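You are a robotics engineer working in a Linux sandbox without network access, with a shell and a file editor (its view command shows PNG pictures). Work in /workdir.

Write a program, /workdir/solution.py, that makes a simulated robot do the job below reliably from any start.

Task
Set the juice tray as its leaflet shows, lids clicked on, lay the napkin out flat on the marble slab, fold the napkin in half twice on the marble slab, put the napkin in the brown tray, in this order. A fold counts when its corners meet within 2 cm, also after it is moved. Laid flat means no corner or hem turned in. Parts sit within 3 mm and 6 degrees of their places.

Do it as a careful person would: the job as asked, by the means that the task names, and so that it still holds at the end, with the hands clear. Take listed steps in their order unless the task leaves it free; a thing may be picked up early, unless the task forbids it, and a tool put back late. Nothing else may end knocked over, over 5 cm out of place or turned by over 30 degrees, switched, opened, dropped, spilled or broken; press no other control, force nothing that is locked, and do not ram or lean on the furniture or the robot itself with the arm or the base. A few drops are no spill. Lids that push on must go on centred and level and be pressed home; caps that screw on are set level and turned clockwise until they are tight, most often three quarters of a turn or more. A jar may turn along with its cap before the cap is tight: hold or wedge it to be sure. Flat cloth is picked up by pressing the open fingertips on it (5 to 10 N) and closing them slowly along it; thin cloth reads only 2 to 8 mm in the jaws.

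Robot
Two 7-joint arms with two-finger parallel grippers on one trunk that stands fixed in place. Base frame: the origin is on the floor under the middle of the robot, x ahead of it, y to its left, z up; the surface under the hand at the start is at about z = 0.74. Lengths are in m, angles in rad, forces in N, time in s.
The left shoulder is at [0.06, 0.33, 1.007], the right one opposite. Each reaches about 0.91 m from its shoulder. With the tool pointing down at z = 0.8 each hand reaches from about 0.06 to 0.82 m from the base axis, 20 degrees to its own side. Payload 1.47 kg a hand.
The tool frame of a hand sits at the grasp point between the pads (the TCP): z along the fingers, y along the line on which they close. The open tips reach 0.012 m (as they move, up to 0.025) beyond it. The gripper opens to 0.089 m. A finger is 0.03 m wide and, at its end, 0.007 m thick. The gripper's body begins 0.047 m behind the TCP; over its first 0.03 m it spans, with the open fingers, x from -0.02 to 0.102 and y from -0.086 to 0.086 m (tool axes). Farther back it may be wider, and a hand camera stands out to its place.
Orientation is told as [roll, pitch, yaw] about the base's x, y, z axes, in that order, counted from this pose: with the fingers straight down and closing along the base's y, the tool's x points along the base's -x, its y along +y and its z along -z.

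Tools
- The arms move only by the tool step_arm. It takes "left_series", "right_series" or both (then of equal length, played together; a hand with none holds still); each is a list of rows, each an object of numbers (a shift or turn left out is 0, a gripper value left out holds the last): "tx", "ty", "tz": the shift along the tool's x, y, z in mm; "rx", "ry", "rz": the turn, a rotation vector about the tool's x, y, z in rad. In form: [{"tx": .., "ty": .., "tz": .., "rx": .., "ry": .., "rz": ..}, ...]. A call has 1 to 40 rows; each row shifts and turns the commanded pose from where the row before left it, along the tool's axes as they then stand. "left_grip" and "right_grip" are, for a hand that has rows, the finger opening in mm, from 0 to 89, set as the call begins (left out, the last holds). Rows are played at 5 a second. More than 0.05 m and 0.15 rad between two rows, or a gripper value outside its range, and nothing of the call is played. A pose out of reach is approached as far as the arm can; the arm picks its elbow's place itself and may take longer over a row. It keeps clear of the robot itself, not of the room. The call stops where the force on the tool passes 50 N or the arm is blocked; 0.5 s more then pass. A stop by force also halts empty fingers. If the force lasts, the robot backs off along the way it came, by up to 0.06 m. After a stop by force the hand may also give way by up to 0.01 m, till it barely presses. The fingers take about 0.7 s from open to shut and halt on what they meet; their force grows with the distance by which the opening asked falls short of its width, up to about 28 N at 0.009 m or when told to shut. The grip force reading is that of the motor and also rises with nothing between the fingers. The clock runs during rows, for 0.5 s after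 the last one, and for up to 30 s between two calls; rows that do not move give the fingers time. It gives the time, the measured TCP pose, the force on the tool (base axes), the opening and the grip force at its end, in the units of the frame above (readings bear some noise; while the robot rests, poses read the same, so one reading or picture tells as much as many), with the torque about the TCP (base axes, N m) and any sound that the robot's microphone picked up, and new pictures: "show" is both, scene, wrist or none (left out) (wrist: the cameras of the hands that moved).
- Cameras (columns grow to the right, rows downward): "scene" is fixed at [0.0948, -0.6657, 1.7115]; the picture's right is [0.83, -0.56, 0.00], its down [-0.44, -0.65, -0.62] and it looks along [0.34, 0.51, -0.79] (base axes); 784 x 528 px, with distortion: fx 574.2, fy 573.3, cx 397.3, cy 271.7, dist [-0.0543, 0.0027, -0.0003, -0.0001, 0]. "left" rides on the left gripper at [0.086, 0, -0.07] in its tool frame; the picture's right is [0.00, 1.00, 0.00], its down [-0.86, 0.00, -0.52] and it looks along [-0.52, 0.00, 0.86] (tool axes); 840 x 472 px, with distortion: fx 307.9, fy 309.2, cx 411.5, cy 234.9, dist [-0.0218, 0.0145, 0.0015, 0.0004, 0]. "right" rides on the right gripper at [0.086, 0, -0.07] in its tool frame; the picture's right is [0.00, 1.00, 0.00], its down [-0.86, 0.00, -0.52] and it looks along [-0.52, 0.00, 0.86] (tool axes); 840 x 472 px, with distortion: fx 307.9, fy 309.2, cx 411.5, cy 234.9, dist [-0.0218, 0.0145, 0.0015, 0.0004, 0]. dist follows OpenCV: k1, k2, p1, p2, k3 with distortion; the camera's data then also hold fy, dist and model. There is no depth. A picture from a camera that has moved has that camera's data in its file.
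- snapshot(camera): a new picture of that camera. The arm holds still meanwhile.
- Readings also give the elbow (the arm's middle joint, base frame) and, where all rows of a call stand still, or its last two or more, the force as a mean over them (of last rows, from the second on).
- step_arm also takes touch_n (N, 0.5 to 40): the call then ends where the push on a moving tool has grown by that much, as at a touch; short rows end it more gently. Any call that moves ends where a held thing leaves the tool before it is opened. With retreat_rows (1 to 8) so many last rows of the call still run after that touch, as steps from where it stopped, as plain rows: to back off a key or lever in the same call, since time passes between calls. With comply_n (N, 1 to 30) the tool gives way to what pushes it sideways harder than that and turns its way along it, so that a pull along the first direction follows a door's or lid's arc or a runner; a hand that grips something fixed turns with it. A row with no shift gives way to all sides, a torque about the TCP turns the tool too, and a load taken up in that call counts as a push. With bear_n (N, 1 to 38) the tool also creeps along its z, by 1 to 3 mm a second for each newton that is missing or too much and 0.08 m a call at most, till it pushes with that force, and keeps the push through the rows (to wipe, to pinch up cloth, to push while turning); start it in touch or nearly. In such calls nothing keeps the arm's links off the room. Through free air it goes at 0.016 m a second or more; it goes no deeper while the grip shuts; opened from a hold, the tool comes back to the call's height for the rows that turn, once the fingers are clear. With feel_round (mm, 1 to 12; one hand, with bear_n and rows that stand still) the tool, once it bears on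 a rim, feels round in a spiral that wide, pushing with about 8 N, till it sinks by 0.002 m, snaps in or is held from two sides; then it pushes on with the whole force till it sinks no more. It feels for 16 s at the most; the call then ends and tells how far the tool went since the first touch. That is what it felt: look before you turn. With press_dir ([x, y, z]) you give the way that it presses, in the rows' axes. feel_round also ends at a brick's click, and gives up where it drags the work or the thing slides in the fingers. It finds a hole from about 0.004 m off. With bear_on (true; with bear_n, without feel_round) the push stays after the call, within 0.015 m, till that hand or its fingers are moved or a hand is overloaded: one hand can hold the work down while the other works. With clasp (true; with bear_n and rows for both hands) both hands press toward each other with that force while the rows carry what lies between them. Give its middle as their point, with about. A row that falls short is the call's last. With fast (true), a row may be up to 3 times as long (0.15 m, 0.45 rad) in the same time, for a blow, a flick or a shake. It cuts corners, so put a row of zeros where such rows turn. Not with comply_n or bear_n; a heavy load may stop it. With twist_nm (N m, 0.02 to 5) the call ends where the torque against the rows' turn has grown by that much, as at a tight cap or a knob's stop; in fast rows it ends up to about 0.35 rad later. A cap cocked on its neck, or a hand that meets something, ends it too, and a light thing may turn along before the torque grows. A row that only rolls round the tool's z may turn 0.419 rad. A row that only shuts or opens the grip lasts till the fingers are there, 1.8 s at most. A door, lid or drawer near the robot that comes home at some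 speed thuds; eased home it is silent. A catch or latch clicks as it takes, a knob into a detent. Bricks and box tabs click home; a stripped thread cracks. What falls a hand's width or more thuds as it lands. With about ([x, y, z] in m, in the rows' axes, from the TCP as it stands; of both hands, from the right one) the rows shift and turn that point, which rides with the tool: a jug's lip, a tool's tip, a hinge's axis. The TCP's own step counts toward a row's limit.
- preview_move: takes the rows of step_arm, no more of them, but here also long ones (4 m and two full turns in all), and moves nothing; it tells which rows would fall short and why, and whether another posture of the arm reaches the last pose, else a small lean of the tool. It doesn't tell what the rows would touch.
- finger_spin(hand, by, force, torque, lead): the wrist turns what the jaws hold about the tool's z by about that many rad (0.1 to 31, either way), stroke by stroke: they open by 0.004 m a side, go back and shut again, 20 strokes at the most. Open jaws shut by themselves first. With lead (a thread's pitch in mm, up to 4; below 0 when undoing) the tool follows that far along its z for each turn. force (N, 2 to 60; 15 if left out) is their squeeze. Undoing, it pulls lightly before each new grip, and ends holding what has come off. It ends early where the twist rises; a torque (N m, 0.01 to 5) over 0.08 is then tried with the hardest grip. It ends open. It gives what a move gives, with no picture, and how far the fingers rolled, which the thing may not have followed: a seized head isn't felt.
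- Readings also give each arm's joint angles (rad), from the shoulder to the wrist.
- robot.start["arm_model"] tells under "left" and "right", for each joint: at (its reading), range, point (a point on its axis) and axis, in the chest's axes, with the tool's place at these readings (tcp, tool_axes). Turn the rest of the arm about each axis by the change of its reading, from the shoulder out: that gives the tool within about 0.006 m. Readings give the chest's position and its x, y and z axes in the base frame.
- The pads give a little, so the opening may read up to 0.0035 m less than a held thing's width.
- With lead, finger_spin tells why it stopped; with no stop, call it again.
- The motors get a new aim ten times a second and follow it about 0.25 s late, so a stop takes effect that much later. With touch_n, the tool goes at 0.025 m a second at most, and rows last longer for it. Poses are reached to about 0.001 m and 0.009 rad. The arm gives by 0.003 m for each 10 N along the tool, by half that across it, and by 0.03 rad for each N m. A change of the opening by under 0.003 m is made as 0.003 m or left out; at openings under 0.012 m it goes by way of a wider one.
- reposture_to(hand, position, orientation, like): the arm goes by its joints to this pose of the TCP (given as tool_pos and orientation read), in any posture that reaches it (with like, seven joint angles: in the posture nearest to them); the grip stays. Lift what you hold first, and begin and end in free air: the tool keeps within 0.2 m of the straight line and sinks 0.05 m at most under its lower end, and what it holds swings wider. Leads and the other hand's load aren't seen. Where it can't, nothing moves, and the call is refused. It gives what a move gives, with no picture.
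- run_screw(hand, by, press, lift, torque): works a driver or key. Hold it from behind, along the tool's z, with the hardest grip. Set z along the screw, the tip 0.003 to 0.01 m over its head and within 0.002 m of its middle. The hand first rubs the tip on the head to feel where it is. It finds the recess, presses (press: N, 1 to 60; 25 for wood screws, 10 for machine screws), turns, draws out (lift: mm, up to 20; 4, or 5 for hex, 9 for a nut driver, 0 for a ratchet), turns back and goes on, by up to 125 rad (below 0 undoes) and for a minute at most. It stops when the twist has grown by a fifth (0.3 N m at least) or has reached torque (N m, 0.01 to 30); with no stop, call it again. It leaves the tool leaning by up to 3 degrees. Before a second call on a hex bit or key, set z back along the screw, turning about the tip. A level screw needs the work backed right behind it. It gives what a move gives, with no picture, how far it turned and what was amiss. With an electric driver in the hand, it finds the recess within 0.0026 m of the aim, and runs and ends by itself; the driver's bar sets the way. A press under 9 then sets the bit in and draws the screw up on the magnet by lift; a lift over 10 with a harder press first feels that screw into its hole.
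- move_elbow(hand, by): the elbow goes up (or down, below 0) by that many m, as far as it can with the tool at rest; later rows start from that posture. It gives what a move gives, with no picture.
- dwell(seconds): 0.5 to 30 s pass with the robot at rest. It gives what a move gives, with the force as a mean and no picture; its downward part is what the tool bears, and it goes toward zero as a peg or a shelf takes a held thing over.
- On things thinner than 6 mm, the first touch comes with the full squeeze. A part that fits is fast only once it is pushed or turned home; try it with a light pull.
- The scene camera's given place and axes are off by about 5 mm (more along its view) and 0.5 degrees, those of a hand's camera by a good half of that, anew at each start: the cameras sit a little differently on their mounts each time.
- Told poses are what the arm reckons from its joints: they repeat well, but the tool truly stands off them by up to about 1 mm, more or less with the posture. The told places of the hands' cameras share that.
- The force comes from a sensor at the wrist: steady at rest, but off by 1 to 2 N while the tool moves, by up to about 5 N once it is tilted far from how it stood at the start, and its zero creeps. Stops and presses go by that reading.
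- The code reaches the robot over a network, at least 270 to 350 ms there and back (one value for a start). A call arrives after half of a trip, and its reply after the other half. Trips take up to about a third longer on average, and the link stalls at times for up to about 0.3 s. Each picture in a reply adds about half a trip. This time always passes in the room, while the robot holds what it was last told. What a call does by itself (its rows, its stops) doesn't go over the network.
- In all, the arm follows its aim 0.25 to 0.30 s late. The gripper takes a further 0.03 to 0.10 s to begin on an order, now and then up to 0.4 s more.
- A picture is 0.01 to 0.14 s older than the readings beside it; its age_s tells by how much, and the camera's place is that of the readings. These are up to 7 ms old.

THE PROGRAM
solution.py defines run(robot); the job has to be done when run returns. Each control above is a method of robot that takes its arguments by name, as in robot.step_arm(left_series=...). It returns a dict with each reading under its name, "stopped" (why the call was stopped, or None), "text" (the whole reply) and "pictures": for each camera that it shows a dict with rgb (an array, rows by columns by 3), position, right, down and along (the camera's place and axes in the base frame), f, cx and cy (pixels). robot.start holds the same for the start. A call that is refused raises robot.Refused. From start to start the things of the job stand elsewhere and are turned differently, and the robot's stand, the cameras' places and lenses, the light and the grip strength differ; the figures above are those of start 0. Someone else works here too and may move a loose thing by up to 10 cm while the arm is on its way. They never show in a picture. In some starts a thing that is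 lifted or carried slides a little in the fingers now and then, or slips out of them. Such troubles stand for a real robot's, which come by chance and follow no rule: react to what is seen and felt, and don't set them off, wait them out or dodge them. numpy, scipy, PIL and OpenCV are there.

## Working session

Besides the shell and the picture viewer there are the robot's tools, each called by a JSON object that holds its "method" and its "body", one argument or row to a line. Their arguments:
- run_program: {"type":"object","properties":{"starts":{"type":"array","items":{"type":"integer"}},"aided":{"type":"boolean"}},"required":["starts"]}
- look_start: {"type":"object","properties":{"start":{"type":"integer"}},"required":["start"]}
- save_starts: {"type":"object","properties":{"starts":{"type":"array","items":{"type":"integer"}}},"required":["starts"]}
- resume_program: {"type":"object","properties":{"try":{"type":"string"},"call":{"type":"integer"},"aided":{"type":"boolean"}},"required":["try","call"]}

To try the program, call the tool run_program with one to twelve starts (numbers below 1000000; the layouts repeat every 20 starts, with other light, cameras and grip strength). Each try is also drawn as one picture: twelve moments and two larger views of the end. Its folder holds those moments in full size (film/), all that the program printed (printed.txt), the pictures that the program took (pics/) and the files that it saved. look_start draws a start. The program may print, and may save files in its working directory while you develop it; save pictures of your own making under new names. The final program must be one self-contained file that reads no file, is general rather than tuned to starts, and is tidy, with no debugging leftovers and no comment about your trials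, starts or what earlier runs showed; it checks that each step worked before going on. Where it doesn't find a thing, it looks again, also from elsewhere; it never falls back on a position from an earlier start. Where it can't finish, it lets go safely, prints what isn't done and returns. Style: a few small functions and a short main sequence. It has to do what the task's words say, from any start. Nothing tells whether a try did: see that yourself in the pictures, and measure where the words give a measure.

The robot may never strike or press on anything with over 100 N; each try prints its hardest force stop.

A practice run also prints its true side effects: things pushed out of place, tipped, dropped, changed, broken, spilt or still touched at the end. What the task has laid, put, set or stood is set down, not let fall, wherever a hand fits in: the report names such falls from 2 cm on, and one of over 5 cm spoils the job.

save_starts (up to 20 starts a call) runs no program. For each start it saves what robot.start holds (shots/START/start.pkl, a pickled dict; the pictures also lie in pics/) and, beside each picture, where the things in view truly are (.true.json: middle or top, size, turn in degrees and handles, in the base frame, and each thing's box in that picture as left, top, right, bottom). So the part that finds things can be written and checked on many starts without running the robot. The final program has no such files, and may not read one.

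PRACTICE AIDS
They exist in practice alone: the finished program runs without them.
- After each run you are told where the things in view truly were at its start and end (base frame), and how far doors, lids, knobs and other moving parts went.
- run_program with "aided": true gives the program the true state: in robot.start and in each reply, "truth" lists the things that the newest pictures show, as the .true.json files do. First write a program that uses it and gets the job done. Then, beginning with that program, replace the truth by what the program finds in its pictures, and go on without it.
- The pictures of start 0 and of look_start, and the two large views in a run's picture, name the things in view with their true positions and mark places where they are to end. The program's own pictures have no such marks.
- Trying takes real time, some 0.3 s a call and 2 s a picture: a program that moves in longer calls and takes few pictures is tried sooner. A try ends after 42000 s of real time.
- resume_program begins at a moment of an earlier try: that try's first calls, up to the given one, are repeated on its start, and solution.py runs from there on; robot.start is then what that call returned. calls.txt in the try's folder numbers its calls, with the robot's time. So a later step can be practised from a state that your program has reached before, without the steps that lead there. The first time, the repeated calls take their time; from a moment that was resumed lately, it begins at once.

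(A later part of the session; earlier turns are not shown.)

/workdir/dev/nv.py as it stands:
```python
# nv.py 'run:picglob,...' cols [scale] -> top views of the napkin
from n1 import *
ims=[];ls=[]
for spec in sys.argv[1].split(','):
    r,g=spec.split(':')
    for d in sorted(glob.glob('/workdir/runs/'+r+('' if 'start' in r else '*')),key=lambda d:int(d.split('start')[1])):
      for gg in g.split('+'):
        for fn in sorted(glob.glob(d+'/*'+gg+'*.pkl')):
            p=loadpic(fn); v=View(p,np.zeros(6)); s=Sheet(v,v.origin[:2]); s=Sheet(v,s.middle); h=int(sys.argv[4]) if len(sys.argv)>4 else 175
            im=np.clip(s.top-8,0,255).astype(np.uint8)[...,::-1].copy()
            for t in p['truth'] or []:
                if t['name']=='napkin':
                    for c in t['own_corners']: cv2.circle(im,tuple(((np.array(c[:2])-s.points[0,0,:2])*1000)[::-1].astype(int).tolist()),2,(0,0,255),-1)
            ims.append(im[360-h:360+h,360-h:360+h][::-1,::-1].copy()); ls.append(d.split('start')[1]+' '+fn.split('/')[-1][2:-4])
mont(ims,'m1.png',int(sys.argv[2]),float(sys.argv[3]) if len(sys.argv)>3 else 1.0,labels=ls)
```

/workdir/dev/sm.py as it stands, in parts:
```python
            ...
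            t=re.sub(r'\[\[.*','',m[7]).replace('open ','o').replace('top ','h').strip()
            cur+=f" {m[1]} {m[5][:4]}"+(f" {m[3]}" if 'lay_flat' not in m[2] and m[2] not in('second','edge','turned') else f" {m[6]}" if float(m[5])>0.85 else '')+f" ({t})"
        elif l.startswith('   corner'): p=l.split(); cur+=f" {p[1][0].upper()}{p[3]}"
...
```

{"method": "run_program", "body": {
  "starts": [0,1,2,4,5,6,7,8,10,12,15,19],
  "aided": true
}}

```text
start 0: the program ran to its end; ended at 317 s after 157 calls; force stops 0; side effects: none; picture: runs/046_start0/film.png
truly, at the start (base frame, m): white spice shaker middle [0.586, -0.488, 0.767], turned -118.0 degrees; green juice cup middle [0.37, -0.088, 0.782], turned 124.0 degrees; steel straw middle [0.481, -0.467, 0.82], turned -89.0 degrees; orange juice cup middle [0.328, -0.184, 0.782], turned -84.0 degrees; steel straw middle [0.525, -0.466, 0.82], turned -89.0 degrees; green cup lid middle [0.36, -0.432, 0.754], turned -97.0 degrees; orange cup lid middle [0.386, -0.344, 0.754], turned 5.0 degrees; napkin middle [0.685, 0.177, 0.759], its own corners [[0.785, 0.207, 0.744], [0.773, 0.114, 0.741], [0.644, 0.035, 0.741], [0.612, 0.262, 0.741]], 40% lying open; marble slab top [0.465, 0.125, 0.74], turned -90.0 degrees; brown tray top [0.545, -0.185, 0.746], turned -90.0 degrees; clear shot beaker middle [0.355, -0.607, 0.767], turned -90.0 degrees; clear juicing bowl middle [0.38, -0.75, 0.767], turned -90.0 degrees; black pulp beaker middle [0.355, -0.522, 0.767], turned -90.0 degrees; orange shaft seal middle [0.455, -0.635, 0.746], turned -90.0 degrees; green froth sieve middle [0.44, -0.555, 0.752], turned -90.0 degrees; white wiper cage middle [0.37, -0.905, 0.771], turned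 -70.0 degrees
truly, at the end (base frame, m): white spice shaker middle [0.586, -0.488, 0.767], turned -118.0 degrees; green juice cup middle [0.37, -0.088, 0.782], turned 124.0 degrees; steel straw middle [0.481, -0.467, 0.82], turned -89.0 degrees; orange juice cup middle [0.328, -0.184, 0.782], turned -84.0 degrees; steel straw middle [0.525, -0.466, 0.82], turned -89.0 degrees; green cup lid middle [0.36, -0.432, 0.754], turned -97.0 degrees; orange cup lid middle [0.386, -0.344, 0.754], turned 5.0 degrees; napkin middle [0.516, 0.127, 0.742], its own corners [[0.404, -0.034, 0.741], [0.358, 0.235, 0.741], [0.621, 0.286, 0.741], [0.671, 0.024, 0.741]], 98% lying open; marble slab top [0.465, 0.125, 0.74], turned -90.0 degrees; brown tray top [0.545, -0.185, 0.746], turned -90.0 degrees; black pulp beaker middle [0.355, -0.522, 0.767], turned -90.0 degrees; steel straw holder middle [0.503, -0.467, 0.762], turned -89.0 degrees; brown tray middle [0.545, -0.24, 0.751], turned -90.0 degrees; green froth sieve middle [0.44, -0.555, 0.752], turned -90.0 degrees; green pusher middle [0.52, -0.56, 0.781], turned -90.0 degrees; clear shot beaker middle [0.355, -0.607, 0.767], turned -90.0 degrees

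start 1: the program ran to its end; ended at 446 s after 202 calls; force stops 0; side effects: none; picture: runs/046_start1/film.png
truly, at the start (base frame, m): white spice shaker middle [0.394, -0.28, 0.767], turned 161.0 degrees; green juice cup middle [0.38, 0.045, 0.782], turned -125.0 degrees; steel straw middle [0.456, -0.309, 0.82], turned -117.0 degrees; orange juice cup middle [0.398, -0.06, 0.782], turned -89.0 degrees; steel straw middle [0.496, -0.329, 0.82], turned -117.0 degrees; green cup lid middle [0.326, -0.241, 0.754], turned 178.0 degrees; orange cup lid middle [0.342, -0.15, 0.754], turned 62.0 degrees; napkin middle [0.705, 0.302, 0.756], its own corners [[0.777, 0.391, 0.746], [0.805, 0.328, 0.747], [0.748, 0.169, 0.741], [0.601, 0.333, 0.741]], 36% lying open; marble slab top [0.465, 0.275, 0.74], turned -90.0 degrees; brown tray top [0.545, -0.035, 0.746], turned -90.0 degrees; brown tray middle [0.545, -0.09, 0.751], turned -90.0 degrees; steel straw holder middle [0.476, -0.319, 0.762], turned -117.0 degrees; black pulp beaker middle [0.355, -0.372, 0.767], turned -90.0 degrees; green pusher middle [0.52, -0.41, 0.781], turned -90.0 degrees; green froth sieve middle [0.44, -0.405, 0.752], turned -90.0 degrees; clear shot beaker middle [0.355, -0.457, 0.767], turned -90.0 degrees
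truly, at the end (base frame, m): white spice shaker middle [0.394, -0.28, 0.767], turned 161.0 degrees; green juice cup middle [0.38, 0.045, 0.782], turned -125.0 degrees; steel straw middle [0.456, -0.309, 0.82], turned -117.0 degrees; orange juice cup middle [0.398, -0.06, 0.782], turned -89.0 degrees; steel straw middle [0.496, -0.329, 0.82], turned -117.0 degrees; green cup lid middle [0.326, -0.241, 0.754], turned 178.0 degrees; orange cup lid middle [0.342, -0.15, 0.754], turned 62.0 degrees; napkin middle [0.425, 0.334, 0.744], its own corners [[0.486, 0.277, 0.741], [0.489, 0.268, 0.744], [0.494, 0.268, 0.743], [0.489, 0.276, 0.742]], 26% lying open; marble slab top [0.465, 0.275, 0.74], turned -90.0 degrees; brown tray top [0.545, -0.035, 0.746], turned -90.0 degrees; black pulp beaker middle [0.355, -0.372, 0.767], turned -90.0 degrees; steel straw holder middle [0.476, -0.319, 0.762], turned -117.0 degrees; brown tray middle [0.545, -0.09, 0.751], turned -90.0 degrees; green froth sieve middle [0.44, -0.405, 0.752], turned -90.0 degrees; green pusher middle [0.52, -0.41, 0.781], turned -90.0 degrees; clear shot beaker middle [0.355, -0.457, 0.767], turned -90.0 degrees

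start 2: the program ran to its end; ended at 321 s after 151 calls; force stops 0; side effects: none; picture: runs/046_start2/film.png
truly, at the start (base frame, m): white spice shaker middle [0.531, -0.29, 0.767], turned -88.0 degrees; green juice cup middle [0.402, -0.131, 0.782], turned -83.0 degrees; steel straw middle [0.618, -0.294, 0.82], turned -103.0 degrees; orange juice cup middle [0.4, 0.089, 0.783], turned -121.0 degrees; steel straw middle [0.661, -0.303, 0.82], turned -103.0 degrees; green cup lid middle [0.428, -0.217, 0.754], turned -95.0 degrees; orange cup lid middle [0.401, -0.297, 0.754], turned 176.0 degrees; napkin middle [0.708, 0.332, 0.756], its own corners [[0.807, 0.376, 0.754], [0.805, 0.294, 0.744], [0.66, 0.182, 0.764], [0.615, 0.416, 0.741]], 44% lying open; marble slab top [0.515, 0.275, 0.74], turned -90.0 degrees; brown tray top [0.595, -0.035, 0.746], turned -90.0 degrees; clear juicing bowl middle [0.43, -0.6, 0.767], turned -90.0 degrees; white wiper cage middle [0.42, -0.755, 0.771], turned -70.0 degrees; clear shot beaker middle [0.405, -0.457, 0.767], turned -90.0 degrees; orange shaft seal middle [0.505, -0.485, 0.746], turned -90.0 degrees; black pulp beaker middle [0.405, -0.372, 0.767], turned -90.0 degrees; red juicer base middle [0.615, -0.635, 0.805], turned -90.0 degrees
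truly, at the end (base frame, m): white spice shaker middle [0.531, -0.29, 0.767], turned -88.0 degrees; green juice cup middle [0.402, -0.131, 0.782], turned -83.0 degrees; steel straw middle [0.618, -0.294, 0.82], turned -103.0 degrees; orange juice cup middle [0.4, 0.089, 0.783], turned -121.0 degrees; steel straw middle [0.661, -0.303, 0.82], turned -103.0 degrees; green cup lid middle [0.428, -0.217, 0.754], turned -95.0 degrees; orange cup lid middle [0.401, -0.297, 0.754], turned 176.0 degrees; napkin middle [0.548, 0.271, 0.742], its own corners [[0.385, 0.176, 0.741], [0.444, 0.42, 0.741], [0.707, 0.38, 0.741], [0.649, 0.11, 0.741]], 96% lying open; marble slab top [0.515, 0.275, 0.74], turned -90.0 degrees; brown tray top [0.595, -0.035, 0.746], turned -90.0 degrees; black pulp beaker middle [0.405, -0.372, 0.767], turned -90.0 degrees; brown tray middle [0.595, -0.09, 0.751], turned -90.0 degrees; green froth sieve middle [0.49, -0.405, 0.752], turned -90.0 degrees; clear shot beaker middle [0.405, -0.457, 0.767], turned -90.0 degrees; green pusher middle [0.57, -0.41, 0.781], turned -90.0 degrees; steel straw holder middle [0.64, -0.299, 0.762], turned -103.0 degrees

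start 4: the program ran to its end; ended at 317 s after 165 calls; force stops 0; side effects: none; picture: runs/046_start4/film.png
truly, at the start (base frame, m): white spice shaker middle [0.335, -0.13, 0.767], turned -156.0 degrees; green juice cup middle [0.336, 0.022, 0.782], turned 125.0 degrees; steel straw middle [0.505, -0.371, 0.82], turned -63.0 degrees; orange juice cup middle [0.308, -0.255, 0.782], turned 179.0 degrees; steel straw middle [0.544, -0.351, 0.82], turned -63.0 degrees; green cup lid middle [0.352, -0.345, 0.754], turned -109.0 degrees; orange cup lid middle [0.385, -0.253, 0.754], turned -102.0 degrees; napkin middle [0.6, 0.241, 0.759], its own corners [[0.69, 0.269, 0.758], [0.707, 0.205, 0.741], [0.58, 0.111, 0.756], [0.558, 0.313, 0.761]], 34% lying open; marble slab top [0.465, 0.225, 0.74], turned -90.0 degrees; brown tray top [0.545, -0.085, 0.746], turned -90.0 degrees; clear juicing bowl middle [0.38, -0.65, 0.767], turned -90.0 degrees; clear shot beaker middle [0.355, -0.507, 0.767], turned -90.0 degrees; orange shaft seal middle [0.455, -0.535, 0.746], turned -90.0 degrees; white wiper cage middle [0.37, -0.805, 0.771], turned -70.0 degrees; black pulp beaker middle [0.355, -0.422, 0.767], turned -90.0 degrees; green froth sieve middle [0.44, -0.455, 0.752], turned -90.0 degrees
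truly, at the end (base frame, m): white spice shaker middle [0.335, -0.13, 0.767], turned -156.0 degrees; green juice cup middle [0.336, 0.022, 0.782], turned 125.0 degrees; steel straw middle [0.505, -0.371, 0.82], turned -63.0 degrees; orange juice cup middle [0.308, -0.255, 0.782], turned 179.0 degrees; steel straw middle [0.544, -0.351, 0.82], turned -63.0 degrees; green cup lid middle [0.352, -0.345, 0.754], turned -109.0 degrees; orange cup lid middle [0.385, -0.253, 0.754], turned -102.0 degrees; napkin middle [0.495, 0.228, 0.741], its own corners [[0.647, 0.347, 0.741], [0.609, 0.076, 0.743], [0.343, 0.108, 0.741], [0.376, 0.376, 0.741]], 99% lying open; marble slab top [0.465, 0.225, 0.74], turned -90.0 degrees; brown tray top [0.545, -0.085, 0.746], turned -90.0 degrees; black pulp beaker middle [0.355, -0.422, 0.767], turned -90.0 degrees; brown tray middle [0.545, -0.14, 0.751], turned -90.0 degrees; steel straw holder middle [0.525, -0.361, 0.762], turned -63.0 degrees; green froth sieve middle [0.44, -0.455, 0.752], turned -90.0 degrees; green pusher middle [0.52, -0.46, 0.781], turned -90.0 degrees; clear shot beaker middle [0.355, -0.507, 0.767], turned -90.0 degrees

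start 5: the program ran to its end; ended at 494 s after 227 calls; force stops 0; side effects: none; picture: runs/046_start5/film.png
truly, at the start (base frame, m): white spice shaker middle [0.465, -0.314, 0.767], turned 37.0 degrees; green juice cup middle [0.388, 0.086, 0.783], turned -8.0 degrees; steel straw middle [0.527, -0.324, 0.82], turned -87.0 degrees; orange juice cup middle [0.345, -0.016, 0.782], turned 60.0 degrees; steel straw middle [0.571, -0.321, 0.82], turned -87.0 degrees; green cup lid middle [0.356, -0.298, 0.754], turned 89.0 degrees; orange cup lid middle [0.373, -0.116, 0.754], turned -103.0 degrees; napkin middle [0.665, 0.306, 0.759], its own corners [[0.735, 0.372, 0.741], [0.776, 0.311, 0.741], [0.656, 0.164, 0.776], [0.558, 0.367, 0.741]], 39% lying open; marble slab top [0.465, 0.275, 0.74], turned -90.0 degrees; brown tray top [0.545, -0.035, 0.746], turned -90.0 degrees; brown tray middle [0.545, -0.09, 0.751], turned -90.0 degrees; black pulp beaker middle [0.355, -0.372, 0.767], turned -90.0 degrees; steel straw holder middle [0.549, -0.322, 0.762], turned -87.0 degrees; green pusher middle [0.52, -0.41, 0.781], turned -90.0 degrees; green froth sieve middle [0.44, -0.405, 0.752], turned -90.0 degrees; clear shot beaker middle [0.355, -0.457, 0.767], turned -90.0 degrees
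truly, at the end (base frame, m): white spice shaker middle [0.465, -0.314, 0.767], turned 37.0 degrees; green juice cup middle [0.388, 0.086, 0.783], turned -8.0 degrees; steel straw middle [0.527, -0.324, 0.82], turned -87.0 degrees; orange juice cup middle [0.345, -0.016, 0.782], turned 60.0 degrees; steel straw middle [0.571, -0.321, 0.82], turned -87.0 degrees; green cup lid middle [0.356, -0.298, 0.754], turned 89.0 degrees; orange cup lid middle [0.373, -0.116, 0.754], turned -103.0 degrees; napkin middle [0.422, 0.409, 0.743], its own corners [[0.484, 0.278, 0.741], [0.484, 0.542, 0.714], [0.487, 0.441, 0.756], [0.486, 0.28, 0.742]], 48% lying open; marble slab top [0.465, 0.275, 0.74], turned -90.0 degrees; brown tray top [0.545, -0.035, 0.746], turned -90.0 degrees; black pulp beaker middle [0.355, -0.372, 0.767], turned -90.0 degrees; brown tray middle [0.545, -0.09, 0.751], turned -90.0 degrees; steel straw holder middle [0.549, -0.322, 0.762], turned -87.0 degrees; green pusher middle [0.52, -0.41, 0.781], turned -90.0 degrees; clear shot beaker middle [0.355, -0.457, 0.767], turned -90.0 degrees

start 6: the program ran to its end; ended at 361 s after 183 calls; force stops 0; side effects: none; picture: runs/046_start6/film.png
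truly, at the start (base frame, m): white spice shaker middle [0.387, -0.349, 0.767], turned -137.0 degrees; green juice cup middle [0.298, 0.041, 0.783], turned 108.0 degrees; steel straw middle [0.494, -0.344, 0.82], turned -109.0 degrees; orange juice cup middle [0.289, -0.081, 0.782], turned -117.0 degrees; steel straw middle [0.536, -0.358, 0.82], turned -109.0 degrees; green cup lid middle [0.294, -0.329, 0.754], turned -140.0 degrees; orange cup lid middle [0.327, -0.218, 0.754], turned 178.0 degrees; napkin middle [0.586, 0.253, 0.759], its own corners [[0.686, 0.294, 0.741], [0.66, 0.211, 0.741], [0.531, 0.123, 0.742], [0.516, 0.345, 0.741]], 35% lying open; marble slab top [0.415, 0.225, 0.74], turned -90.0 degrees; brown tray top [0.495, -0.085, 0.746], turned -90.0 degrees; steel straw holder middle [0.515, -0.351, 0.762], turned -109.0 degrees; leaflet middle [0.763, -0.162, 0.873], turned -101.0 degrees; brown tray middle [0.495, -0.14, 0.751], turned -90.0 degrees; green pusher middle [0.47, -0.46, 0.781], turned -90.0 degrees; red feed hopper middle [0.565, -0.475, 0.76], turned -90.0 degrees
truly, at the end (base frame, m): white spice shaker middle [0.387, -0.349, 0.767], turned -137.0 degrees; green juice cup middle [0.298, 0.041, 0.783], turned 108.0 degrees; steel straw middle [0.494, -0.344, 0.82], turned -109.0 degrees; orange juice cup middle [0.289, -0.081, 0.782], turned -117.0 degrees; steel straw middle [0.536, -0.358, 0.82], turned -109.0 degrees; green cup lid middle [0.294, -0.329, 0.754], turned -140.0 degrees; orange cup lid middle [0.327, -0.218, 0.754], turned 178.0 degrees; napkin middle [0.568, 0.314, 0.756], its own corners [[0.588, 0.406, 0.741], [0.518, 0.21, 0.741], [0.596, 0.39, 0.742], [0.545, 0.362, 0.773]], 24% lying open;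 marble slab top [0.415, 0.225, 0.74], turned -90.0 degrees; brown tray top [0.495, -0.085, 0.746], turned -90.0 degrees; brown tray middle [0.495, -0.14, 0.751], turned -90.0 degrees; black pulp beaker middle [0.305, -0.422, 0.767], turned -90.0 degrees; steel straw holder middle [0.515, -0.351, 0.762], turned -109.0 degrees; green froth sieve middle [0.39, -0.455, 0.752], turned -90.0 degrees; green pusher middle [0.47, -0.46, 0.781], turned -90.0 degrees; clear shot beaker middle [0.305, -0.507, 0.767], turned -90.0 degrees

start 7: the program ran to its end; ended at 399 s after 186 calls; force stops 0; side effects: none; picture: runs/046_start7/film.png
truly, at the start (base frame, m): white spice shaker middle [0.487, -0.423, 0.767], turned 169.0 degrees; green juice cup middle [0.209, -0.042, 0.782], turned 42.0 degrees; steel straw middle [0.387, -0.398, 0.82], turned -82.0 degrees; orange juice cup middle [0.252, -0.136, 0.782], turned -69.0 degrees; steel straw middle [0.431, -0.392, 0.82], turned -82.0 degrees; green cup lid middle [0.287, -0.329, 0.754], turned -74.0 degrees; orange cup lid middle [0.235, -0.245, 0.754], turned -88.0 degrees; napkin middle [0.519, 0.201, 0.755], its own corners [[0.593, 0.254, 0.757], [0.625, 0.206, 0.741], [0.556, 0.066, 0.747], [0.391, 0.229, 0.741]], 41% lying open; marble slab top [0.365, 0.175, 0.74], turned -90.0 degrees; brown tray top [0.445, -0.135, 0.746], turned -90.0 degrees; brown tray middle [0.445, -0.19, 0.751], turned -90.0 degrees; steel straw holder middle [0.409, -0.395, 0.762], turned -82.0 degrees; leaflet middle [0.707, -0.221, 0.873], turned -83.0 degrees; green pusher middle [0.42, -0.51, 0.781], turned -90.0 degrees; black pulp beaker middle [0.255, -0.472, 0.767], turned -90.0 degrees; green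 froth sieve middle [0.34, -0.505, 0.752], turned -90.0 degrees
truly, at the end (base frame, m): white spice shaker middle [0.487, -0.423, 0.767], turned 169.0 degrees; green juice cup middle [0.209, -0.042, 0.782], turned 42.0 degrees; steel straw middle [0.387, -0.398, 0.82], turned -82.0 degrees; orange juice cup middle [0.252, -0.136, 0.782], turned -69.0 degrees; steel straw middle [0.431, -0.392, 0.82], turned -82.0 degrees; green cup lid middle [0.287, -0.329, 0.754], turned -74.0 degrees; orange cup lid middle [0.235, -0.245, 0.754], turned -88.0 degrees; napkin middle [0.432, 0.268, 0.748], its own corners [[0.487, 0.178, 0.741], [0.485, 0.385, 0.743], [0.489, 0.187, 0.76], [0.489, 0.181, 0.742]], 33% lying open; marble slab top [0.365, 0.175, 0.74], turned -90.0 degrees; brown tray top [0.445, -0.135, 0.746], turned -90.0 degrees; brown tray middle [0.445, -0.19, 0.751], turned -90.0 degrees; steel straw holder middle [0.409, -0.395, 0.762], turned -82.0 degrees; black pulp beaker middle [0.255, -0.472, 0.767], turned -90.0 degrees; green pusher middle [0.42, -0.51, 0.781], turned -90.0 degrees; green froth sieve middle [0.34, -0.505, 0.752], turned -90.0 degrees; leaflet middle [0.707, -0.221, 0.873], turned -83.0 degrees

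start 8: the program ran to its end; ended at 375 s after 189 calls; force stops 0; side effects: none; picture: runs/046_start8/film.png
truly, at the start (base frame, m): white spice shaker middle [0.615, -0.302, 0.767], turned -12.0 degrees; green juice cup middle [0.361, -0.009, 0.782], turned 137.0 degrees; steel straw middle [0.512, -0.303, 0.82], turned -102.0 degrees; orange juice cup middle [0.327, -0.109, 0.782], turned -176.0 degrees; steel straw middle [0.555, -0.312, 0.82], turned -102.0 degrees; green cup lid middle [0.323, -0.262, 0.754], turned 59.0 degrees; orange cup lid middle [0.434, -0.326, 0.754], turned -9.0 degrees; napkin middle [0.651, 0.337, 0.755], its own corners [[0.705, 0.415, 0.751], [0.761, 0.356, 0.741], [0.705, 0.202, 0.741], [0.531, 0.348, 0.741]], 41% lying open; marble slab top [0.465, 0.275, 0.74], turned -90.0 degrees; brown tray top [0.545, -0.035, 0.746], turned -90.0 degrees; black pulp beaker middle [0.355, -0.372, 0.767], turned -90.0 degrees; steel straw holder middle [0.534, -0.308, 0.762], turned -102.0 degrees; green froth sieve middle [0.44, -0.405, 0.752], turned -90.0 degrees; green pusher middle [0.52, -0.41, 0.781], turned -90.0 degrees; brown tray middle [0.545, -0.09, 0.751], turned -90.0 degrees; clear shot beaker middle [0.355, -0.457, 0.767], turned -90.0 degrees
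truly, at the end (base frame, m): white spice shaker middle [0.615, -0.302, 0.767], turned -12.0 degrees; green juice cup middle [0.361, -0.009, 0.782], turned 137.0 degrees; steel straw middle [0.512, -0.303, 0.82], turned -102.0 degrees; orange juice cup middle [0.327, -0.109, 0.782], turned -176.0 degrees; steel straw middle [0.555, -0.312, 0.82], turned -102.0 degrees; green cup lid middle [0.323, -0.262, 0.754], turned 59.0 degrees; orange cup lid middle [0.434, -0.326, 0.754], turned -9.0 degrees; napkin middle [0.513, 0.267, 0.746], its own corners [[0.333, 0.221, 0.741], [0.499, 0.428, 0.741], [0.67, 0.307, 0.741], [0.579, 0.126, 0.741]], 75% lying open; marble slab top [0.465, 0.275, 0.74], turned -90.0 degrees; brown tray top [0.545, -0.035, 0.746], turned -90.0 degrees; black pulp beaker middle [0.355, -0.372, 0.767], turned -90.0 degrees; brown tray middle [0.545, -0.09, 0.751], turned -90.0 degrees; steel straw holder middle [0.534, -0.308, 0.762], turned -102.0 degrees; green froth sieve middle [0.44, -0.405, 0.752], turned -90.0 degrees; clear shot beaker middle [0.355, -0.457, 0.767], turned -90.0 degrees; red feed hopper middle [0.615, -0.425, 0.76], turned -90.0 degrees

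start 10: the program ran to its end; ended at 383 s after 173 calls; force stops 0; side effects: none; picture: runs/046_start10/film.png
truly, at the start (base frame, m): white spice shaker middle [0.614, -0.407, 0.767], turned -146.0 degrees; green juice cup middle [0.427, -0.007, 0.783], turned -180.0 degrees; steel straw middle [0.504, -0.43, 0.82], turned -72.0 degrees; orange juice cup middle [0.336, -0.054, 0.782], turned 54.0 degrees; steel straw middle [0.546, -0.416, 0.82], turned -72.0 degrees; green cup lid middle [0.423, -0.333, 0.754], turned -64.0 degrees; orange cup lid middle [0.404, -0.236, 0.754], turned -113.0 degrees; napkin middle [0.723, 0.229, 0.756], its own corners [[0.825, 0.267, 0.741], [0.819, 0.181, 0.742], [0.633, 0.101, 0.769], [0.68, 0.334, 0.741]], 40% lying open; marble slab top [0.515, 0.175, 0.74], turned -90.0 degrees; brown tray top [0.595, -0.135, 0.746], turned -90.0 degrees; clear shot beaker middle [0.405, -0.557, 0.767], turned -90.0 degrees; clear juicing bowl middle [0.43, -0.7, 0.767], turned -90.0 degrees; black pulp beaker middle [0.405, -0.472, 0.767], turned -90.0 degrees; white wiper cage middle [0.42, -0.855, 0.771], turned -70.0 degrees; orange shaft seal middle [0.505, -0.585, 0.746], turned -90.0 degrees; green froth sieve middle [0.49, -0.505, 0.752], turned -90.0 degrees
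truly, at the end (base frame, m): white spice shaker middle [0.614, -0.407, 0.767], turned -146.0 degrees; green juice cup middle [0.427, -0.007, 0.783], turned -180.0 degrees; steel straw middle [0.504, -0.43, 0.82], turned -72.0 degrees; orange juice cup middle [0.336, -0.054, 0.782], turned 54.0 degrees; steel straw middle [0.546, -0.416, 0.82], turned -72.0 degrees; green cup lid middle [0.423, -0.333, 0.754], turned -64.0 degrees; orange cup lid middle [0.404, -0.236, 0.754], turned -113.0 degrees; napkin middle [0.428, 0.316, 0.739], its own corners [[0.485, 0.177, 0.741], [0.492, 0.437, 0.711], [0.493, 0.439, 0.711], [0.493, 0.181, 0.742]], 48% lying open; marble slab top [0.515, 0.175, 0.74], turned -90.0 degrees; brown tray top [0.595, -0.135, 0.746], turned -90.0 degrees; black pulp beaker middle [0.405, -0.472, 0.767], turned -90.0 degrees; steel straw holder middle [0.525, -0.423, 0.762], turned -72.0 degrees; brown tray middle [0.595, -0.19, 0.751], turned -90.0 degrees; green froth sieve middle [0.49, -0.505, 0.752], turned -90.0 degrees; green pusher middle [0.57, -0.51, 0.781], turned -90.0 degrees

start 12: the program ran to its end; ended at 284 s after 127 calls; force stops 0; side effects: none; picture: runs/046_start12/film.png
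truly, at the start (base frame, m): white spice shaker middle [0.356, -0.357, 0.767], turned -60.0 degrees; green juice cup middle [0.335, 0.039, 0.783], turned 72.0 degrees; steel straw middle [0.445, -0.33, 0.82], turned -114.0 degrees; orange juice cup middle [0.334, -0.077, 0.782], turned -90.0 degrees; steel straw middle [0.486, -0.348, 0.82], turned -114.0 degrees; green cup lid middle [0.354, -0.274, 0.754], turned -89.0 degrees; orange cup lid middle [0.33, -0.191, 0.754], turned -11.0 degrees; napkin middle [0.638, 0.246, 0.759], its own corners [[0.727, 0.285, 0.742], [0.708, 0.188, 0.741], [0.585, 0.112, 0.763], [0.561, 0.339, 0.741]], 39% lying open; marble slab top [0.465, 0.225, 0.74], turned -90.0 degrees; brown tray top [0.515, -0.064, 0.746], turned -89.0 degrees; steel straw holder middle [0.466, -0.339, 0.762], turned -114.0 degrees; brown tray middle [0.516, -0.119, 0.751], turned -89.0 degrees; black pulp beaker middle [0.355, -0.422, 0.767], turned -90.0 degrees; green pusher middle [0.52, -0.46, 0.781], turned -90.0 degrees; green froth sieve middle [0.44, -0.455, 0.752], turned -90.0 degrees; clear shot beaker middle [0.355, -0.507, 0.767], turned -90.0 degrees
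truly, at the end (base frame, m): white spice shaker middle [0.356, -0.357, 0.767], turned -60.0 degrees; green juice cup middle [0.335, 0.039, 0.783], turned 72.0 degrees; steel straw middle [0.445, -0.33, 0.82], turned -114.0 degrees; orange juice cup middle [0.334, -0.077, 0.782], turned -90.0 degrees; steel straw middle [0.486, -0.348, 0.82], turned -114.0 degrees; green cup lid middle [0.354, -0.274, 0.754], turned -89.0 degrees; orange cup lid middle [0.33, -0.191, 0.754], turned -11.0 degrees; napkin middle [0.42, 0.282, 0.744], its own corners [[0.486, 0.227, 0.741], [0.478, 0.213, 0.747], [0.474, 0.2, 0.741], [0.486, 0.233, 0.742]], 28% lying open; marble slab top [0.465, 0.225, 0.74], turned -90.0 degrees; brown tray top [0.515, -0.064, 0.746], turned -89.0 degrees; steel straw holder middle [0.466, -0.339, 0.762], turned -114.0 degrees; black pulp beaker middle [0.355, -0.422, 0.767], turned -90.0 degrees; brown tray middle [0.516, -0.119, 0.751], turned -89.0 degrees; green froth sieve middle [0.44, -0.455, 0.752], turned -90.0 degrees; green pusher middle [0.52, -0.46, 0.781], turned -90.0 degrees; clear shot beaker middle [0.355, -0.507, 0.767], turned -90.0 degrees

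start 15: the program ran to its end; ended at 489 s after 230 calls; force stops 0; side effects: none; picture: runs/046_start15/film.png
truly, at the start (base frame, m): white spice shaker middle [0.505, -0.441, 0.767], turned 113.0 degrees; green juice cup middle [0.383, -0.034, 0.782], turned -99.0 degrees; steel straw middle [0.601, -0.429, 0.82], turned -82.0 degrees; orange juice cup middle [0.399, -0.115, 0.782], turned 3.0 degrees; steel straw middle [0.645, -0.423, 0.82], turned -82.0 degrees; green cup lid middle [0.423, -0.346, 0.754], turned -79.0 degrees; orange cup lid middle [0.414, -0.206, 0.754], turned 169.0 degrees; napkin middle [0.783, 0.226, 0.756], its own corners [[0.875, 0.277, 0.749], [0.891, 0.218, 0.754], [0.746, 0.089, 0.783], [0.693, 0.288, 0.741]], 38% lying open; marble slab top [0.515, 0.175, 0.74], turned -90.0 degrees; brown tray top [0.595, -0.135, 0.746], turned -90.0 degrees; clear shot beaker middle [0.405, -0.557, 0.767], turned -90.0 degrees; clear juicing bowl middle [0.43, -0.7, 0.767], turned -90.0 degrees; black pulp beaker middle [0.405, -0.472, 0.767], turned -90.0 degrees; white wiper cage middle [0.42, -0.855, 0.771], turned -70.0 degrees; orange shaft seal middle [0.505, -0.585, 0.746], turned -90.0 degrees; green froth sieve middle [0.49, -0.505, 0.752], turned -90.0 degrees
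truly, at the end (base frame, m): green juice cup middle [0.383, -0.034, 0.782], turned -99.0 degrees; steel straw middle [0.601, -0.429, 0.82], turned -82.0 degrees; orange juice cup middle [0.399, -0.115, 0.782], turned 3.0 degrees; steel straw middle [0.645, -0.423, 0.82], turned -82.0 degrees; green cup lid middle [0.423, -0.346, 0.754], turned -79.0 degrees; orange cup lid middle [0.414, -0.206, 0.754], turned 169.0 degrees; napkin middle [0.431, 0.242, 0.744], its own corners [[0.49, 0.183, 0.757], [0.483, 0.177, 0.76], [0.495, 0.179, 0.742], [0.493, 0.178, 0.741]], 27% lying open; marble slab top [0.515, 0.175, 0.74], turned -90.0 degrees; brown tray top [0.595, -0.135, 0.746], turned -90.0 degrees; brown tray middle [0.595, -0.19, 0.751], turned -90.0 degrees; green pusher middle [0.57, -0.51, 0.781], turned -90.0 degrees; steel straw holder middle [0.623, -0.426, 0.762], turned -82.0 degrees

start 19: the program ran to its end; ended at 333 s after 153 calls; force stops 0; side effects: none; picture: runs/046_start19/film.png
truly, at the start (base frame, m): white spice shaker middle [0.657, -0.392, 0.767], turned 47.0 degrees; green juice cup middle [0.288, 0.044, 0.783], turned 173.0 degrees; steel straw middle [0.436, -0.344, 0.82], turned -123.0 degrees; orange juice cup middle [0.318, -0.083, 0.782], turned -126.0 degrees; steel straw middle [0.473, -0.368, 0.82], turned -123.0 degrees; green cup lid middle [0.315, -0.275, 0.754], turned -97.0 degrees; orange cup lid middle [0.285, -0.178, 0.754], turned -14.0 degrees; napkin middle [0.655, 0.256, 0.756], its own corners [[0.75, 0.292, 0.743], [0.753, 0.236, 0.743], [0.624, 0.116, 0.779], [0.561, 0.333, 0.741]], 39% lying open; marble slab top [0.415, 0.225, 0.74], turned -90.0 degrees; brown tray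 top [0.495, -0.085, 0.746], turned -90.0 degrees; brown tray middle [0.495, -0.14, 0.751], turned -90.0 degrees; steel straw holder middle [0.455, -0.356, 0.762], turned -123.0 degrees; green pusher middle [0.47, -0.46, 0.781], turned -90.0 degrees; black pulp beaker middle [0.305, -0.422, 0.767], turned -90.0 degrees; green froth sieve middle [0.39, -0.455, 0.752], turned -90.0 degrees; leaflet middle [0.758, -0.136, 0.873], turned -92.0 degrees
truly, at the end (base frame, m): white spice shaker middle [0.657, -0.392, 0.767], turned 47.0 degrees; green juice cup middle [0.288, 0.044, 0.783], turned 173.0 degrees; orange juice cup middle [0.318, -0.083, 0.782], turned -126.0 degrees; green cup lid middle [0.315, -0.275, 0.754], turned -97.0 degrees; orange cup lid middle [0.285, -0.178, 0.754], turned -14.0 degrees; napkin middle [0.431, 0.314, 0.746], its own corners [[0.487, 0.226, 0.742], [0.485, 0.229, 0.741], [0.533, 0.386, 0.742], [0.48, 0.233, 0.743]], 35% lying open; marble slab top [0.415, 0.225, 0.74], turned -90.0 degrees; brown tray top [0.495, -0.085, 0.746], turned -90.0 degrees; steel straw holder middle [0.455, -0.356, 0.762], turned -123.0 degrees; brown tray middle [0.495, -0.14, 0.751], turned -90.0 degrees; black pulp beaker middle [0.305, -0.422, 0.767], turned -90.0 degrees; green pusher middle [0.47, -0.46, 0.781], turned -90.0 degrees; green froth sieve middle [0.39, -0.455, 0.752], turned -90.0 degrees; clear shot beaker middle [0.305, -0.507, 0.767], turned -90.0 degrees; red feed hopper middle [0.565, -0.475, 0.76], turned -90.0 degrees; orange shaft seal middle [0.405, -0.535, 0.746], turned -90.0 degrees
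```

```bash
cd /workdir; python dev/sm.py 046 | sed 's/lay_flat//; s/ p[0-9]* \([01]\.[0-9]*\) (o/ (o/g' | cut -c1-260
```

```text
== 0  (o0.4 h61)
  L0.19 (o0.59 h53) R0.09 hang 1.9/1.9 p14 0.87 [264,258,235,259] (o0.9 h30) <d32 r0 s0>
  p15 0.96 [269,267,261,265] (o0.98 h10)
  turn -1.54 p16 0.92 [243,267,266,262] (o0.94 h23) L0.14 SLIP p17 0.92 [261,268,258,254] (o0.95 h12) <d17 r1 s0>
  p18 0.95 [261,269,267,260] (o0.98 h10)
  p19 0.96 [268,271,263,261] (o0.98 h8)
  p20 0.96 [265,269,267,263] (o0.98 h8)
  p21 0.96 [269,270,263,263] (o0.99 h7)
  turn -1.91 p22 0.95 [260,267,268,263] (o0.98 h9) L0.03 SLIP p23 0.95 [262,268,268,264] (o0.98 h9)
== 1  (o0.36 h64)
  L0.23 (o0.96 h44) R0.92 SLIP p16 0.95 [252,264,263,263] (o0.98 h7) <d17 r1 s0>
  p18 0.96 [245,265,270,268] (o0.99 h6)
  turn -0.64 p19 0.95 [261,265,268,265] (o0.97 h8) L0.16 (o0.89 h56) R0.09 hang 2.1/2.1 (o0.78 h22) <d32 r2 s0>
  turn -3.02 p22 0.86 [266,269,268,211] (o0.88 h21) L0.11 (o0.87 h57) R0.14 hang 2.1/2.1 p24 0.91 [268,267,266,234] (o0.93 h15)
  p25 0.97 [268,271,264,261] (o0.98 h10)
 fold_once p26 0.49 [138,275] (o0.51 h6 gaps [2,4])
 slide_strip p27 0.44 [138,251] (o0.48 h7 gaps [2,3])
 fold_again p28 0.26 [143,146] (o0.26 h20 gap 12)
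== 2  (o0.44 h57)
  L0.26 (o0.7 h61) R0.06 hang 1.9/1.9 (o0.82 h28) <d32 r1 s0>
  turn 0.44 p15 0.95 [248,262,262,261] (o0.98 h10) L0.19 SLIP p16 0.95 [244,265,260,262] (o0.99 h9) <d17 r2 s0>
  p17 0.98 [261,268,269,267] (o1.0 h6)
  p18 0.97 [260,266,268,268] (o1.0 h7) !1
  p19 0.98 [260,267,268,268] (o1.0 h6) !1
  p20 0.98 [268,268,268,266] (o1.0 h6) !1
  turn 2.82 p21 0.90 [267,268,227,267] (o0.93 h33) L0.11 SLIP p22 0.94 [268,268,244,261] (o0.96 h20)
== 4  (o0.34 h56)
  L0.7 (o0.73 h56) R0.12 SLIP (o0.81 h40) <d17 r2 s0>
  turn -2.28 (o0.87 h27) L0.12 SLIP p18 0.85 [260,262,226,259] (o0.88 h22) <d17 r0 s0> !1
  turn -1.85 p19 0.89 [260,259,261,247] (o0.92 h16) L0.08 (o0.86 h54) R0.1 SLIP p21 0.85 [254,263,225,239] (o0.89 h32)
  turn 3.0 p22 0.90 [256,246,259,261] (o0.93 h13) L0.1 SLIP p23 0.92 [257,254,255,259] (o0.94 h12)
  p24 0.95 [259,260,268,265] (o0.98 h11)
  p25 0.96 [268,263,265,266] (o0.99 h6)
== 5  (o0.39 h66)
  L0.31 (o0.7 h55) R0.06 hang 2.0/2.0 (o0.83 h19) <d32 r2 s1>
  turn 3.11 p15 0.9 [259,224,263,269] (o0.92 h18) L0.21 (o0.91 h57) R0.12 hang 2.0/2.0 (o0.51 h43) <d32 r0 s1>
  turn -2.45 (o0.54 h43) L1.15 (o0.57 h57) R0.07 hang 2.0/2.0 (o0.86 h32) !1
  turn -2.9 p22 0.87 [216,276,271,225] (o0.89 h18) L0.11 (o0.88 h56) R0.19 hang 2.0/2.0 p24 0.86 [264,254,279,222] (o0.88 h34)
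  p25 0.98 [268,268,270,267] (o0.99 h8)
 fold_once p26 0.49 [138,274] (o0.52 h8 gaps [4,4])
 slide_strip p27 0.43 [136,245] (o0.49 h8 gaps [3,4])
 fold_again p29 0.44 [139,272] (o0.48 h30)
== 6  (o0.35 h67)
  L0.19 SLIP (o0.35 h67) <d17 r2 s1>
  turn 0.5 (o0.38 h49) L0.12 SLIP (o0.38 h48) <d17 r0 s1>
  turn -2.13 (o0.39 h52) L0.18 SLIP (o0.4 h51)
  turn -0.46 (o0.4 h44) L0.24 SLIP (o0.4 h44)
  turn -0.27 (o0.41 h35) L0.21 SLIP (o0.41 h35)
  turn 2.1 (o0.41 h33) L0.02 (o0.68 h42) R0.15 hang 0.8/0.0 SLIP (o0.24 h60) !1
== 7  (o0.41 h50)
  L0.12 (o0.74 h44) R0.06 SLIP (o0.77 h40) <d17 r0 s0>
  turn -0.23 (o0.82 h43) L0.09 (o0.82 h57) R0.06 hang 2.1/2.1 (o0.78 h21) <d32 r1 s0>
  turn -2.98 p20 0.88 [263,270,269,215] (o0.91 h20) L0.06 (o0.89 h55) R0.04 hang 2.1/2.1 p22 0.91 [265,255,269,243] (o0.93 h16)
  p23 0.98 [268,270,268,268] (o1.0 h6)
 fold_once p24 0.49 [137,276] (o0.5 h7 gaps [4,5])
 slide_strip p25 0.43 [137,244] (o0.49 h5 gaps [5,5])
 fold_again p26 0.31 [141,216] (o0.33 h42 gaps [4,19])
== 8  (o0.41 h50)
  L0.34 (o0.49 h74) R0.1 SLIP (o0.5 h50) <d32 r1 s1>
  turn -2.8 (o0.57 h38) L0.02 SLIP (o0.58 h39) <d17 r2 s1>
  turn -2.46 (o0.64 h36) L0.22 SLIP (o0.67 h36)
  turn 1.11 (o0.68 h42) L0.14 SLIP (o0.68 h40)
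  turn 0.38 (o0.68 h40) L0.02 (o0.79 h51) R0.21 SLIP (o0.81 h26)
  turn -3.03 (o0.72 h37) L0.12 SLIP (o0.75 h33)
== 10  (o0.4 h60)
  L0.15 SLIP (o0.39 h60) <d17 r0 s1>
  turn 1.6 (o0.7 h32) L0.19 (o0.75 h57) R0.02 hang 2.1/2.1 (o0.85 h31) <d32 r1 s1>
  turn 3.11 p18 0.89 [268,254,226,267] (o0.9 h19) L0.25 (o0.92 h56) R0.06 hang 2.1/2.1 p20 0.94 [270,253,267,253] (o0.95 h14)
  p21 0.99 [268,268,266,266] (o0.99 h7)
 fold_once p22 0.5 [137,282] (o0.52 h25 gaps [6,9])
 slide_strip p23 0.43 [137,246] (o0.49 h19 gaps [5,9])
 fold_again p24 0.43 [137,243] (o0.48 h19 gaps [2,9])
== 12  (o0.39 h69)
  L0.18 (o0.71 h55) R0.06 hang 1.9/1.9 p14 0.85 [268,238,284,232] (o0.88 h32) <d32 r0 s1>
  turn -2.98 p15 0.90 [263,267,266,231] (o0.92 h20) L0.09 SLIP p16 0.89 [262,270,251,232] (o0.91 h20) <d17 r1 s1>
  p17 0.96 [267,268,258,265] (o0.99 h14)
 fold_once p18 0.49 [138,276] (o0.51 h16 gaps [5,10])
 slide_strip p19 0.43 [137,246] (o0.49 h15 gaps [5,8])
 fold_again p20 0.25 [142,148] (o0.28 h18 gap 35)
== 15  (o0.38 h61)
  L0.35 (o0.76 h46) R0.04 SLIP (o0.79 h38) <d17 r1 s1>
  turn -2.0 (o0.8 h25) L0.05 (o0.77 h55) R0.04 hang 2.0/2.0 (o0.81 h20) <d32 r2 s1>
  turn -3.05 (o0.87 h27) L0.09 (o0.88 h56) R0.23 hang 2.0/2.0 (o0.81 h22)
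  turn 0.26 p22 0.90 [269,263,267,223] (o0.93 h22) L0.6 (o0.83 h58) R0.09 hang 2.0/2.0 p24 0.87 [268,249,266,225] (o0.9 h19)
  p25 0.94 [269,265,267,250] (o0.98 h16)
  p26 0.96 [267,266,268,261] (o0.99 h8)
 fold_once p27 0.49 [137,278] (o0.52 h17 gaps [4,8])
 slide_strip p28 0.43 [136,245] (o0.5 h11 gaps [4,8])
 fold_again p29 0.24 [137,139] (o0.27 h20 gap 22)
== 19  (o0.39 h61)
  L0.29 (o0.73 h53) R0.08 hang 1.9/1.9 p14 0.86 [248,263,260,223] (o0.9 h17) <d32 r2 s0>
  p15 0.95 [265,265,263,260] (o0.98 h12)
  turn -1.69 p16 0.94 [259,259,263,263] (o0.97 h11) L0.28 (o0.88 h57) R0.11 hang 1.9/1.9 p18 0.86 [265,262,259,240] (o0.9 h31) <d32 r0 s0>
  p19 0.98 [268,269,267,266] (o1.0 h7)
 fold_once p20 0.49 [139,280] (o0.51 h15 gaps [5,6])
 slide_strip p21 0.43 [137,243] (o0.49 h7 gaps [5,17])
 fold_again p22 0.32 [179,205] (o0.35 h33 gaps [4,7])
```

```bash
cd /workdir/dev; python nv.py 046_start0:p014,046_start12:p014,046_start19:p018,046_start2:p014,046_start7:p018+p019+p022,046_start10:p017+p020,046_start5:p014+p017,046_start19:p014,046_start1:p021,046_start15:p019,046:fold_again 7 0.65 175
```

```text
(no output)
```

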